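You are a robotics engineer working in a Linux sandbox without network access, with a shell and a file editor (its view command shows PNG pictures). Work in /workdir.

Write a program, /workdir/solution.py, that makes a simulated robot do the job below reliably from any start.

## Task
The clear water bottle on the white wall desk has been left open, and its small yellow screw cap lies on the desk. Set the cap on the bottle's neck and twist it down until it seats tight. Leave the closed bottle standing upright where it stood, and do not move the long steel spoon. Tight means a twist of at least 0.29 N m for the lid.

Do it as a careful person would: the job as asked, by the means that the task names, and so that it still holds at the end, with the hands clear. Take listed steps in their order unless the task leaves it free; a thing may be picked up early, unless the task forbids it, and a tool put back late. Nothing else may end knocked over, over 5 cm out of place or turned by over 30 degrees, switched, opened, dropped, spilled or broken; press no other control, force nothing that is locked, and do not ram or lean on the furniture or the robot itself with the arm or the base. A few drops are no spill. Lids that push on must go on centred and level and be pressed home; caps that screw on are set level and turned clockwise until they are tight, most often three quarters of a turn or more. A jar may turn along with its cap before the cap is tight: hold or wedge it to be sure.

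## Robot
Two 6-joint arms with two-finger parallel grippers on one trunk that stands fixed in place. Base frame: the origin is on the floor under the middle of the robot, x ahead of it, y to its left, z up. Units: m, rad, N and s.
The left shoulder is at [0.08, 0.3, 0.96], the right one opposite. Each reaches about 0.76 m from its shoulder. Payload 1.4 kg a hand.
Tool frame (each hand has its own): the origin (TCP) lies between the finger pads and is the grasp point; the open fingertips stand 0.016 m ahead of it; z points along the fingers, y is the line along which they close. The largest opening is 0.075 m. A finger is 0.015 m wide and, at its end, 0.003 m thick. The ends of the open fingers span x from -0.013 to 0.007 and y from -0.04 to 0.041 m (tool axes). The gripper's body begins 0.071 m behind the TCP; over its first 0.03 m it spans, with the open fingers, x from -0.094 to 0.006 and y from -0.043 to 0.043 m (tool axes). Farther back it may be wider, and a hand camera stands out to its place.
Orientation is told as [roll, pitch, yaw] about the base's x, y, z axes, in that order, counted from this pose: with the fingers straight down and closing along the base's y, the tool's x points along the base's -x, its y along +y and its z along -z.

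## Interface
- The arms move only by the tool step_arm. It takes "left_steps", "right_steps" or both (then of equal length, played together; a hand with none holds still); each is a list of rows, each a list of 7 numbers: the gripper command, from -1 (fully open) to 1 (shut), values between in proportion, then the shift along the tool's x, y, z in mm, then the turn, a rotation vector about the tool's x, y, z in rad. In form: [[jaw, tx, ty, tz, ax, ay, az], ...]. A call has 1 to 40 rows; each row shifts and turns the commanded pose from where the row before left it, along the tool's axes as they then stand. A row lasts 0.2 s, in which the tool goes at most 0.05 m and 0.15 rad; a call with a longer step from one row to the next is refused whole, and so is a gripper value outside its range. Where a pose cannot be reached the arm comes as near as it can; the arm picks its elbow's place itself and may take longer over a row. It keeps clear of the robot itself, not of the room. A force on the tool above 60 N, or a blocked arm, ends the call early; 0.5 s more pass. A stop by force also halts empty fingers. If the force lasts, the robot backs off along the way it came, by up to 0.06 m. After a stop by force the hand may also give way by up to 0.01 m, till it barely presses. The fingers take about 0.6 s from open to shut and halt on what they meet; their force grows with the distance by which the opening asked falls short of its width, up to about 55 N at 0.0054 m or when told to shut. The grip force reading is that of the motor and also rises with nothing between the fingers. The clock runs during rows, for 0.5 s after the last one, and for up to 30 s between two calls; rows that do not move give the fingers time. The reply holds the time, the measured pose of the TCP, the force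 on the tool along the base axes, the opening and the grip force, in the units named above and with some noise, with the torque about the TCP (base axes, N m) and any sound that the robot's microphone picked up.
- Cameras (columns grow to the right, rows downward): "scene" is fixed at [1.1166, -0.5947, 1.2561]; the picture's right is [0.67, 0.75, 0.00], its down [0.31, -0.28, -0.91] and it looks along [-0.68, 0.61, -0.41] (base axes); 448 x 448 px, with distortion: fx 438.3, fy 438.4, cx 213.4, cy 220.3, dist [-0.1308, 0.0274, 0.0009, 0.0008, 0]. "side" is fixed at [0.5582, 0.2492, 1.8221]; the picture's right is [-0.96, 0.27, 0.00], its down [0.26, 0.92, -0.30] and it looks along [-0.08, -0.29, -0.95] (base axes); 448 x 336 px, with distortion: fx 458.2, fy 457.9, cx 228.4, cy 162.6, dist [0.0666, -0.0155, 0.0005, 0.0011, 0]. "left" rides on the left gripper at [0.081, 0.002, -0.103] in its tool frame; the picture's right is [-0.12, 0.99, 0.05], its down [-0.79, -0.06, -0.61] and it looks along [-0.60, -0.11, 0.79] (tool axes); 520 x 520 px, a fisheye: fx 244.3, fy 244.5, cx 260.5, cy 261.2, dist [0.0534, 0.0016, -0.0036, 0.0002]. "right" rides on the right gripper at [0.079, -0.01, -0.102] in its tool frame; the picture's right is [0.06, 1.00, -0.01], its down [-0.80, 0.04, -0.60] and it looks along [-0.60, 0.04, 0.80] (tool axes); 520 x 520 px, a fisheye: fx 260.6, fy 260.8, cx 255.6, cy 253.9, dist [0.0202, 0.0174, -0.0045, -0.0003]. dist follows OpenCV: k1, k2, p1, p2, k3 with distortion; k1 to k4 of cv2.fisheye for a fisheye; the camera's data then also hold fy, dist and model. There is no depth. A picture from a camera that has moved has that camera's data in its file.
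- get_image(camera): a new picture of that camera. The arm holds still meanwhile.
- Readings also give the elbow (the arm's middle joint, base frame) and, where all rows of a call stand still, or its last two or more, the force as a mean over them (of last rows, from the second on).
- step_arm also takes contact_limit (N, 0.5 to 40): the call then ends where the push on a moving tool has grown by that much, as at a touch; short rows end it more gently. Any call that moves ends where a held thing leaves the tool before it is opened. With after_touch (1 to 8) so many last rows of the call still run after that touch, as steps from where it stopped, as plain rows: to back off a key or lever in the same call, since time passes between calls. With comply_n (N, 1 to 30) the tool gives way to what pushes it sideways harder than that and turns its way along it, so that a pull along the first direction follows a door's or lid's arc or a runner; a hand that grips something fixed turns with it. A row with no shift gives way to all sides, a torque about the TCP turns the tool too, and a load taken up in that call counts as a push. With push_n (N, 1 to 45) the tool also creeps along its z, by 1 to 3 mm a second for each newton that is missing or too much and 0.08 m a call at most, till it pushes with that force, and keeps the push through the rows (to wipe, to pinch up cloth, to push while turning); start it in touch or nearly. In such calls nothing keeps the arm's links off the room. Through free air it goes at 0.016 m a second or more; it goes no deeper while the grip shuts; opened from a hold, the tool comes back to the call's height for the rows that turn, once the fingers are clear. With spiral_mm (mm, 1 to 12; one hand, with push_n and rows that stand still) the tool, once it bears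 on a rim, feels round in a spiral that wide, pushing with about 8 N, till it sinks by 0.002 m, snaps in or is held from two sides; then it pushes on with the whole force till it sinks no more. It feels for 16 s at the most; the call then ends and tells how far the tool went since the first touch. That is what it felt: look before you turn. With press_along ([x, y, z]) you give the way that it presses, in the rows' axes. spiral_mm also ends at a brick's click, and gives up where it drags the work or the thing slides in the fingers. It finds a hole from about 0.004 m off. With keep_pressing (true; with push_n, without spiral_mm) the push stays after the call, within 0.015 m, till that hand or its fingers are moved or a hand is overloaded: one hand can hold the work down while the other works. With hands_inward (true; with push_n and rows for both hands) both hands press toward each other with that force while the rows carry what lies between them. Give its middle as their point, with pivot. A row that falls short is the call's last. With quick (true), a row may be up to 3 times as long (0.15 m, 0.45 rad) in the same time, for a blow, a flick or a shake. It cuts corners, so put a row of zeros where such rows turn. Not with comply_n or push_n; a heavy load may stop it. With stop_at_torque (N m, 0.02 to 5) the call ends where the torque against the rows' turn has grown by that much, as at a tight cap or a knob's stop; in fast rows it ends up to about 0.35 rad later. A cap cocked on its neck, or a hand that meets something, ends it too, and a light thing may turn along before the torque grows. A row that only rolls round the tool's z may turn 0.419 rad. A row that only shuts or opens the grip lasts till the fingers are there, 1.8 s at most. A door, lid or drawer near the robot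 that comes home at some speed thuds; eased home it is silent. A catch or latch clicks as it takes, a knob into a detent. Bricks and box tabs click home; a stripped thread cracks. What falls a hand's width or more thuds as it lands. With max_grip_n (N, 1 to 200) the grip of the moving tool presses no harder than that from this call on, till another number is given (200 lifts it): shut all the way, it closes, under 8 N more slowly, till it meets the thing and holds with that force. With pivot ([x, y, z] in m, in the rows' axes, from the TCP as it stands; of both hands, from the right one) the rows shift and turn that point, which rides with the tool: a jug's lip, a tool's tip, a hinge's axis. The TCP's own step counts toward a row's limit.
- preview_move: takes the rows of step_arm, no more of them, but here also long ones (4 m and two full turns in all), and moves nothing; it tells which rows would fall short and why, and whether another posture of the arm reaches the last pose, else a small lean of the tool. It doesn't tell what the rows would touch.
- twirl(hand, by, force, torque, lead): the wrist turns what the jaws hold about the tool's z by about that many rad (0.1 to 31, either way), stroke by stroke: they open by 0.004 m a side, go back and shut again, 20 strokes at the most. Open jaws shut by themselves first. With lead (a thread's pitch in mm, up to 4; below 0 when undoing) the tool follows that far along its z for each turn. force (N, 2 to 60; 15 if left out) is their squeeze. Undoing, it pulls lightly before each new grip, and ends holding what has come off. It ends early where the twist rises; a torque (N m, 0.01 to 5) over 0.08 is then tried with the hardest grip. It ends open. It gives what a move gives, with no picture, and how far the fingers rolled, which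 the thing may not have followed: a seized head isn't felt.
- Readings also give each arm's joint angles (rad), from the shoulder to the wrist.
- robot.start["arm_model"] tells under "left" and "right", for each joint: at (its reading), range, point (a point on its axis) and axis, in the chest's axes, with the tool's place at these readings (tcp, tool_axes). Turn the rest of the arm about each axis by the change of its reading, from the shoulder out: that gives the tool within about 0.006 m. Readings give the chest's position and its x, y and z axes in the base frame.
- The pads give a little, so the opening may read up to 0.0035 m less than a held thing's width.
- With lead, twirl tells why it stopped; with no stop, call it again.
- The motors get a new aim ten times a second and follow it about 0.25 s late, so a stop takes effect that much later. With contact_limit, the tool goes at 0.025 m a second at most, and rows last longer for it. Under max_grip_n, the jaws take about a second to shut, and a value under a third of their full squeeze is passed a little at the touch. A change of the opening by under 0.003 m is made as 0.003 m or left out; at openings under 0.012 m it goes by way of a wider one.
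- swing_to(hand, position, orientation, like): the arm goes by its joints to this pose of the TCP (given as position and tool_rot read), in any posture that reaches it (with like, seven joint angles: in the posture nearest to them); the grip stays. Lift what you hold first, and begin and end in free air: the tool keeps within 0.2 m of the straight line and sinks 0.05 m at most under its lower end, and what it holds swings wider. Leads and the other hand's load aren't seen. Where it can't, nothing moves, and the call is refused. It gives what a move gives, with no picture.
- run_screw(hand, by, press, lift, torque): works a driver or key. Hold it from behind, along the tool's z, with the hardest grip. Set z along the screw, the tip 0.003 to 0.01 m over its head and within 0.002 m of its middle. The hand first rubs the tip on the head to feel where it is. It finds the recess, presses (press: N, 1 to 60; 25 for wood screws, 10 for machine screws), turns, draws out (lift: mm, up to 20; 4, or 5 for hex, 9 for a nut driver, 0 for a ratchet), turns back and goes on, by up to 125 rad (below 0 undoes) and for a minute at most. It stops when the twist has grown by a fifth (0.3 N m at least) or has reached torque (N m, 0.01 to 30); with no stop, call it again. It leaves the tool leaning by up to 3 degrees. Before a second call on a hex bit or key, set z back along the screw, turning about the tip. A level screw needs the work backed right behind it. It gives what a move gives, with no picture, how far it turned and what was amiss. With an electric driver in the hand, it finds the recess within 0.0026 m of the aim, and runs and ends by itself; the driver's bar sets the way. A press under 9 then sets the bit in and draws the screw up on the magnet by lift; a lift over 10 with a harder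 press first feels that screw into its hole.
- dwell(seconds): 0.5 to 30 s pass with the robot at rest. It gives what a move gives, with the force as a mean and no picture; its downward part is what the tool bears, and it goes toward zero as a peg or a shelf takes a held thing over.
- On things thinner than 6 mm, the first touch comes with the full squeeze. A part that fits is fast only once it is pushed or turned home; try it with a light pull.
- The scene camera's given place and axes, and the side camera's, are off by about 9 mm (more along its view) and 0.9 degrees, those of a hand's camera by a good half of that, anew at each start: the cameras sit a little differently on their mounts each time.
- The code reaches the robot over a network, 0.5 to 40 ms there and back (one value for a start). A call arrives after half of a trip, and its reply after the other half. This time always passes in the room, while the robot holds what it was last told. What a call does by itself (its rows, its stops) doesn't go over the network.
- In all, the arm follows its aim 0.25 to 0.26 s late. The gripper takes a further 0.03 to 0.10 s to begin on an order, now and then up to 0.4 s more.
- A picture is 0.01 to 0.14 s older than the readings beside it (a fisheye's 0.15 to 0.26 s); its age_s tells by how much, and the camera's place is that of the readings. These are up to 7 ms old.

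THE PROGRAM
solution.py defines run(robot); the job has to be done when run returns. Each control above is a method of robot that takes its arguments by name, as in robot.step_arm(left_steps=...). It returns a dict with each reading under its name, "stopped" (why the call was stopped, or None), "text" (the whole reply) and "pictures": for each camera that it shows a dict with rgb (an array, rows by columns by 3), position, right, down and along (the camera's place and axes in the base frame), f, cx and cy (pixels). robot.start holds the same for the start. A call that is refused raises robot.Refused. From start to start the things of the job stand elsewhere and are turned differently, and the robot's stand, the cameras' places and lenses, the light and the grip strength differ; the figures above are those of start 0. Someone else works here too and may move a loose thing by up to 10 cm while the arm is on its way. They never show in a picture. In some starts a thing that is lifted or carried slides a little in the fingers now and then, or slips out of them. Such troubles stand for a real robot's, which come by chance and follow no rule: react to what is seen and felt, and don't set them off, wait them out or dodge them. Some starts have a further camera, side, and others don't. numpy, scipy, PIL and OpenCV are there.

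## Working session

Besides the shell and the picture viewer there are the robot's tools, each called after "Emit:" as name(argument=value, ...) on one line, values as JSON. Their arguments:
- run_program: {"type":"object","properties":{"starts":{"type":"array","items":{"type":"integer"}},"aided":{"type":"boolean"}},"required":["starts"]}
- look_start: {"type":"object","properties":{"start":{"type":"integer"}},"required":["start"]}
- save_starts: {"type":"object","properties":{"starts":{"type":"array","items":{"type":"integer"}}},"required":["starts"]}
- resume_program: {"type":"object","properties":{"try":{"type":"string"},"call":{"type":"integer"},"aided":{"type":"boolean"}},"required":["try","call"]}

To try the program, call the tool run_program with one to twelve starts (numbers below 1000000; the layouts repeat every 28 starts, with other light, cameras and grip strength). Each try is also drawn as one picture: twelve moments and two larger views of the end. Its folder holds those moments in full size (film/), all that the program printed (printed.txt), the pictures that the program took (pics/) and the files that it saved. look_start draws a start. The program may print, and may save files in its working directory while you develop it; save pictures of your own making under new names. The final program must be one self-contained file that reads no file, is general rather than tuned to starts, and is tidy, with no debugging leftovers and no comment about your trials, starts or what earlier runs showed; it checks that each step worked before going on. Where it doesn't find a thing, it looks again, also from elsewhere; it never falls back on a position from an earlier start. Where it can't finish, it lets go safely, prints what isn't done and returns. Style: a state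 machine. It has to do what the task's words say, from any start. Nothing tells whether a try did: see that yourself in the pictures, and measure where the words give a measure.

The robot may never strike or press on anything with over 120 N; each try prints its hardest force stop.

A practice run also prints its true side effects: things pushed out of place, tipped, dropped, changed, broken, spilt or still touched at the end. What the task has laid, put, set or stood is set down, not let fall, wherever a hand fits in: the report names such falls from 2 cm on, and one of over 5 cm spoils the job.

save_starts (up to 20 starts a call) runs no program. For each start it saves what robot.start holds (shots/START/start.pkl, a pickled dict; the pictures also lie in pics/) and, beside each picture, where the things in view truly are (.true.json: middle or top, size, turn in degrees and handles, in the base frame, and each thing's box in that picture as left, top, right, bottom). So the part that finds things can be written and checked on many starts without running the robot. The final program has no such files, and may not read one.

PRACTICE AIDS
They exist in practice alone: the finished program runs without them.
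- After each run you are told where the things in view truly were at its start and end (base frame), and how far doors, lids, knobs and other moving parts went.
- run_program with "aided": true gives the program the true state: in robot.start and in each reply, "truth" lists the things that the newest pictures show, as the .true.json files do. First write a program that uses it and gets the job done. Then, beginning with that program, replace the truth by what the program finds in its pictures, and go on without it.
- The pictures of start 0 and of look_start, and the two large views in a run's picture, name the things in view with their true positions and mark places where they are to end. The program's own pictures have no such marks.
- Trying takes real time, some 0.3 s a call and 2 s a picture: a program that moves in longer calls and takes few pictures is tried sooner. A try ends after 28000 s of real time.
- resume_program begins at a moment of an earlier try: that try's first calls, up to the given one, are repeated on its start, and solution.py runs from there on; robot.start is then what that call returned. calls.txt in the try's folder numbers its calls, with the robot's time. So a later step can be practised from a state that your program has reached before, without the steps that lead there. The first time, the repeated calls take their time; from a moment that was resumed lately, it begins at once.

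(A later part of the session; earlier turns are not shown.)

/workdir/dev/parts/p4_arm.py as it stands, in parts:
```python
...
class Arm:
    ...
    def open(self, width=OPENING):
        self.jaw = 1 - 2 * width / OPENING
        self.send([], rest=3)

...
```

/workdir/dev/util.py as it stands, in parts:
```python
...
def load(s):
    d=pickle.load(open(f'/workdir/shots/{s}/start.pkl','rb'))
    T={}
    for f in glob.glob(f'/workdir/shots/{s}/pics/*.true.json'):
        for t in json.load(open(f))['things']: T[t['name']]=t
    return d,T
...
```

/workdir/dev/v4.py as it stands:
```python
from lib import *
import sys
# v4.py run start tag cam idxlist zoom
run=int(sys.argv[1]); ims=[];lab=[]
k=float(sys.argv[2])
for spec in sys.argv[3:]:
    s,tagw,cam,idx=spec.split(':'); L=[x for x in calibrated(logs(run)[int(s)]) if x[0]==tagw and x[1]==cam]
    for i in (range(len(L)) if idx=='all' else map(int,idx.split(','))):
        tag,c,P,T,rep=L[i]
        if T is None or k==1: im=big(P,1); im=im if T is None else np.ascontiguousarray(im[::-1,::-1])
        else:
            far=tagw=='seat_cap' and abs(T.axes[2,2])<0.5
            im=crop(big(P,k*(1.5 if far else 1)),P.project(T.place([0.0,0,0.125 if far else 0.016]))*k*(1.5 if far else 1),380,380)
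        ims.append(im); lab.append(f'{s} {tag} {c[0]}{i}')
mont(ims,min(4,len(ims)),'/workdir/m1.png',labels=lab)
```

```bash
cd /workdir
python - <<'EOF'
import pickle
s=pickle.load(open('/workdir/shots/0/start.pkl','rb'))
import numpy as np
print(np.degrees(np.array(s['arm_model']['left']['range'])).round(0).tolist())
print([k for k in s.keys()])
st,L=pickle.load(open('/workdir/runs/012_start17/log.pkl','rb'))
for t,n,kw,r in L[-3:]: print(n,[k for k in r.keys()]); print(r['text'][:900])
EOF
```

```text
[[-148.0, 173.0], [-88.0, 118.0], [0.0, 0.0], [2.0, 175.0], [-88.0, 88.0], [2.0, 178.0], [-118.0, 118.0]]
['stopped', 'text', 'time_s', 'left_position', 'left_tool_rot', 'left_contact_force', 'left_moment', 'left_width', 'left_grip_force', 'left_joint angles', 'left_elbow', 'right_position', 'right_tool_rot', 'right_contact_force', 'right_moment', 'right_width', 'right_grip_force', 'right_joint angles', 'right_elbow', 'chest position', 'chest axes', 'pictures', 'arm_model']
step_arm ['stopped', 'text', 'time_s', 'left_position', 'left_tool_rot', 'left_contact_force', 'left_mean force', 'left_moment', 'left_width', 'left_grip_force', 'left_joint angles', 'left_elbow', 'right_position', 'right_tool_rot', 'right_contact_force', 'right_mean force', 'right_moment', 'right_width', 'right_grip_force', 'right_joint angles', 'right_elbow', "right joints allow a turn about the tool's z of", 'chest position', 'chest axes', 'truth', 'pictures']
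time_s: 236.2
left_position: [0.4371, 0.3377, 1.0409]
left_tool_rot: [-0.01, -0.735, -0.597]
left_contact_force: [0.3, -0.8, -2.2]
left_mean force: [0.76, -0.92, -2.36]
left_moment: [0.02, -0.02, 0.06]
left_width: 0.0745
left_grip_force: 0.0
left_joint angles: [-0.26, 0.063, 0.0, 1.613, 0.939, 1.031, -0.712]
left_elbow: [0.0949, 0.3091, 1.2229]
right_position: [0.3689, -0.2698, 1.0812]
right_tool_rot: [0.003, -0.721, 0.347]
right_contact_force: [-0.7, 1.9, -3.1]
right_mean force: [-0.02, 1.36, -2.72]
right_moment: [0.0, -0.03, -0.07]
right_width: 0.0745
right_grip_force: 0.1
right_joint angles: [0.016, -0.269, 0.0, 1.766, 0.953, 1.351, -0.253]
right_elbow: [0.0098, -0.3012, 1.215]
right joints allow a turn about the tool's z of: [2.443, -1.745]
chest position: [0.0001, 0.0, 0.96]
chest axes: [[1.0, 0.0, 0.0], [0.0, 1.0, 0.0], [0.0, 0.0, 1.0]]
step_arm ['stopped', 'text', 'time_s', 'left_position', 'left_tool_rot', 'left_contact_force', 'left_mean force', 'left_moment', 'left_width', 'left_grip_force', 'left_joint angles', 'left_elbow', 'right_position', 'right_tool_rot', 'right_contact_force', 'right_mean force', 'right_moment', 'right_width', 'right_grip_force', 'right_joint angles', 'right_elbow', "left joints allow a turn about the tool's z of", 'chest position', 'chest axes', 'truth', 'pictures']
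time_s: 240.7
left_position: [0.3689, 0.2711, 1.0804]
left_tool_rot: [-0.038, -0.724, -0.321]
left_contact_force: [1.8, 0.9, 1.9]
left_mean force: [3.14, 1.69, 2.75]
left_moment: [-0.01, 0.0, -0.09]
left_width: 0.0745
left_grip_force: 0.0
left_joint angles: [-0.007, -0.265, 0.0, 1.768, 0.953, 1.318, -0.253]
left_elbow: [0.011, 0.3, 1.2151]
right_position: [0.3689, -0.2698, 1.0812]
right_tool_rot: [0.003, -0.721, 0.347]
right_contact_force: [-0.1, 1.3, -2.4]
right_mean force: [0.26, 1.38, -1.99]
right_moment: [0.01, -0.03, -0.06]
right_width: 0.0745
right_grip_force: 0.0
right_joint angles: [0.016, -0.269, 0.0, 1.766, 0.953, 1.351, -0.253]
right_elbow: [0.0098, -0.3012, 1.215]
left joints allow a turn about the tool's z of: [1.92, -2.443]
chest position: [0.0001, 0.0, 0.96]
chest axes: [[1.0, 0.0, 0.0], [0.0, 1.0, 0.0], [0.0, 0.0, 1.0]]
get_image ['stopped', 'text', 'taken', 'truth', 'pictures']
taken
```

```bash
cd /workdir/dev && python v4.py 12 3 17:regrip:left:0,5,12,15 && cp ../m1.png ../m2.png && python v4.py 12 1 17:leave:left:0
```

```text
Traceback (most recent call last):
  File "/workdir/dev/v4.py", line 9, in <module>
    tag,c,P,T,rep=L[i]
                  ~^^^
IndexError: list index out of range
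```

View /workdir/m2.png

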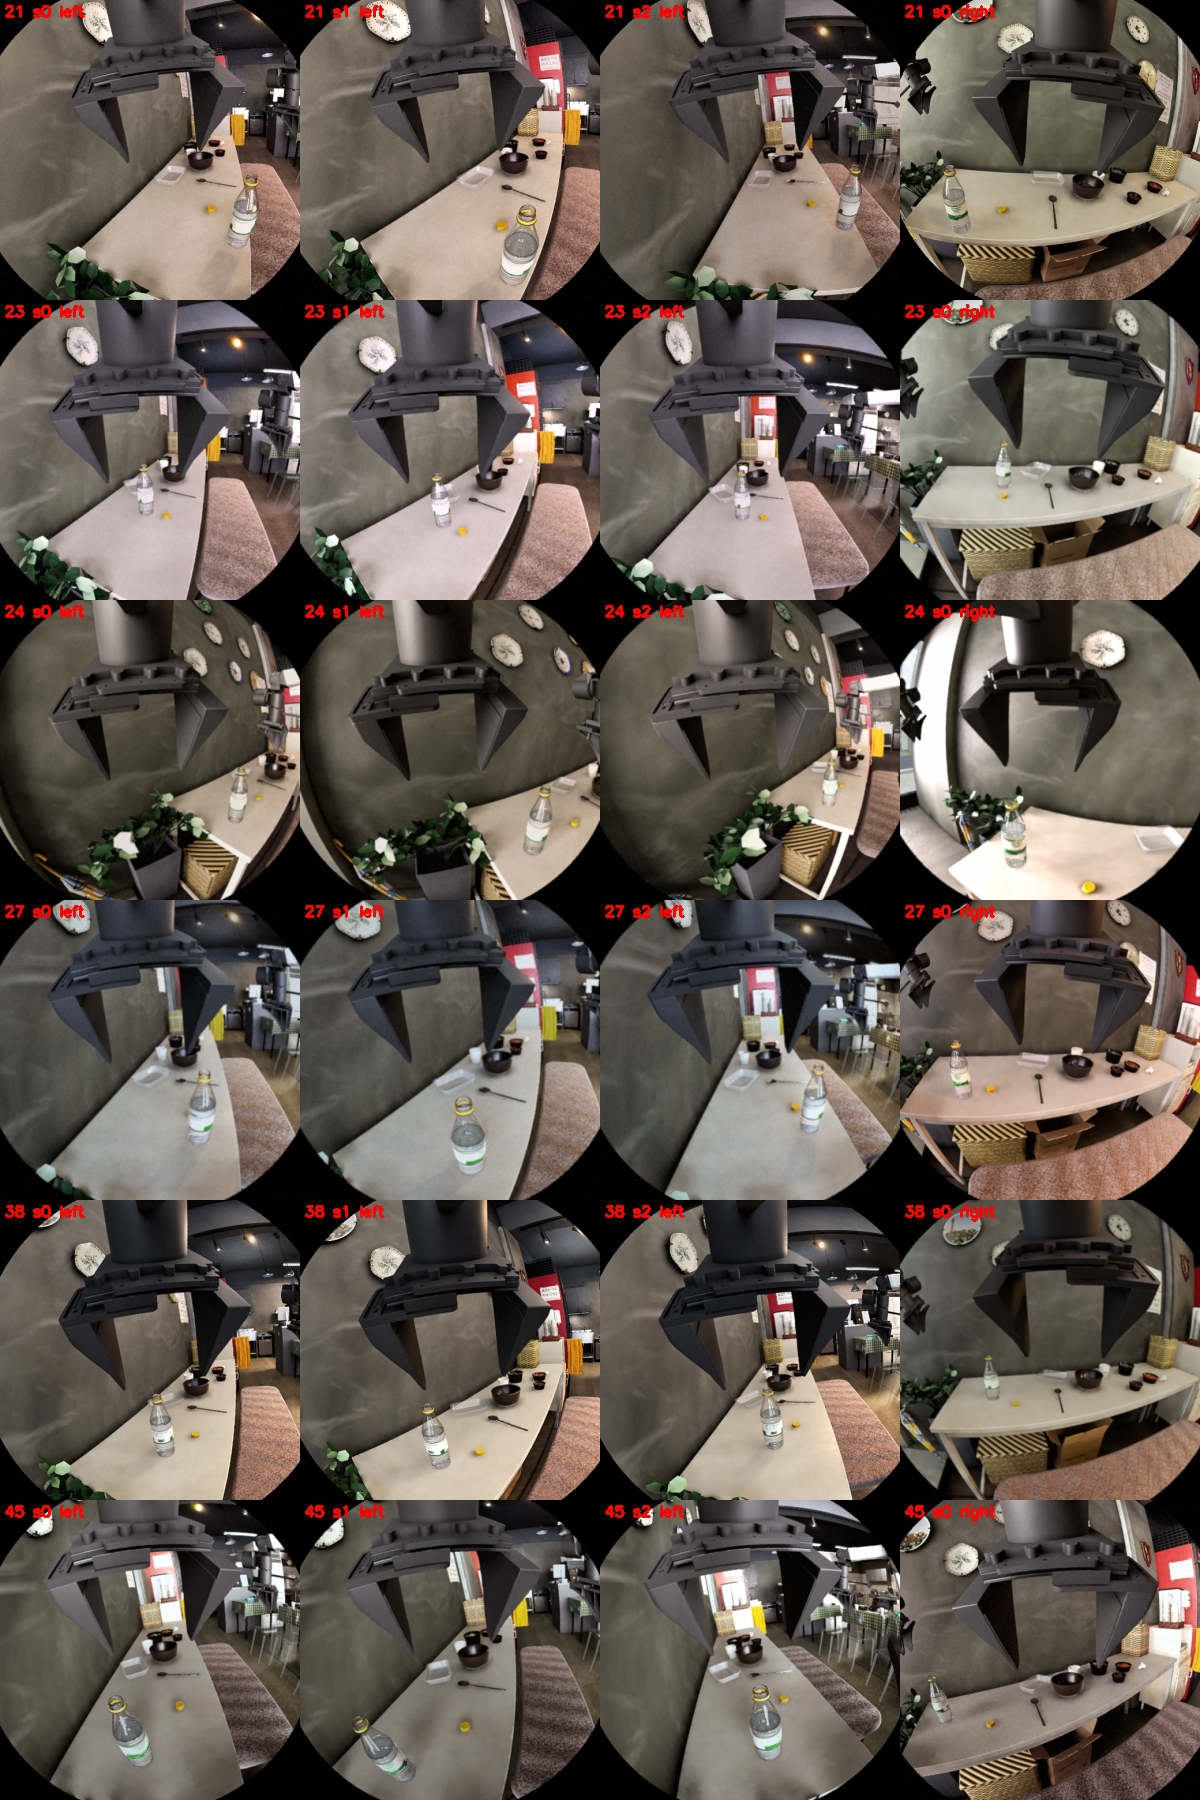

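```bash
cd /workdir/dev && python v4.py 12 4 17:regrip:left:0,1,7,10
```

```text
(no output)
```

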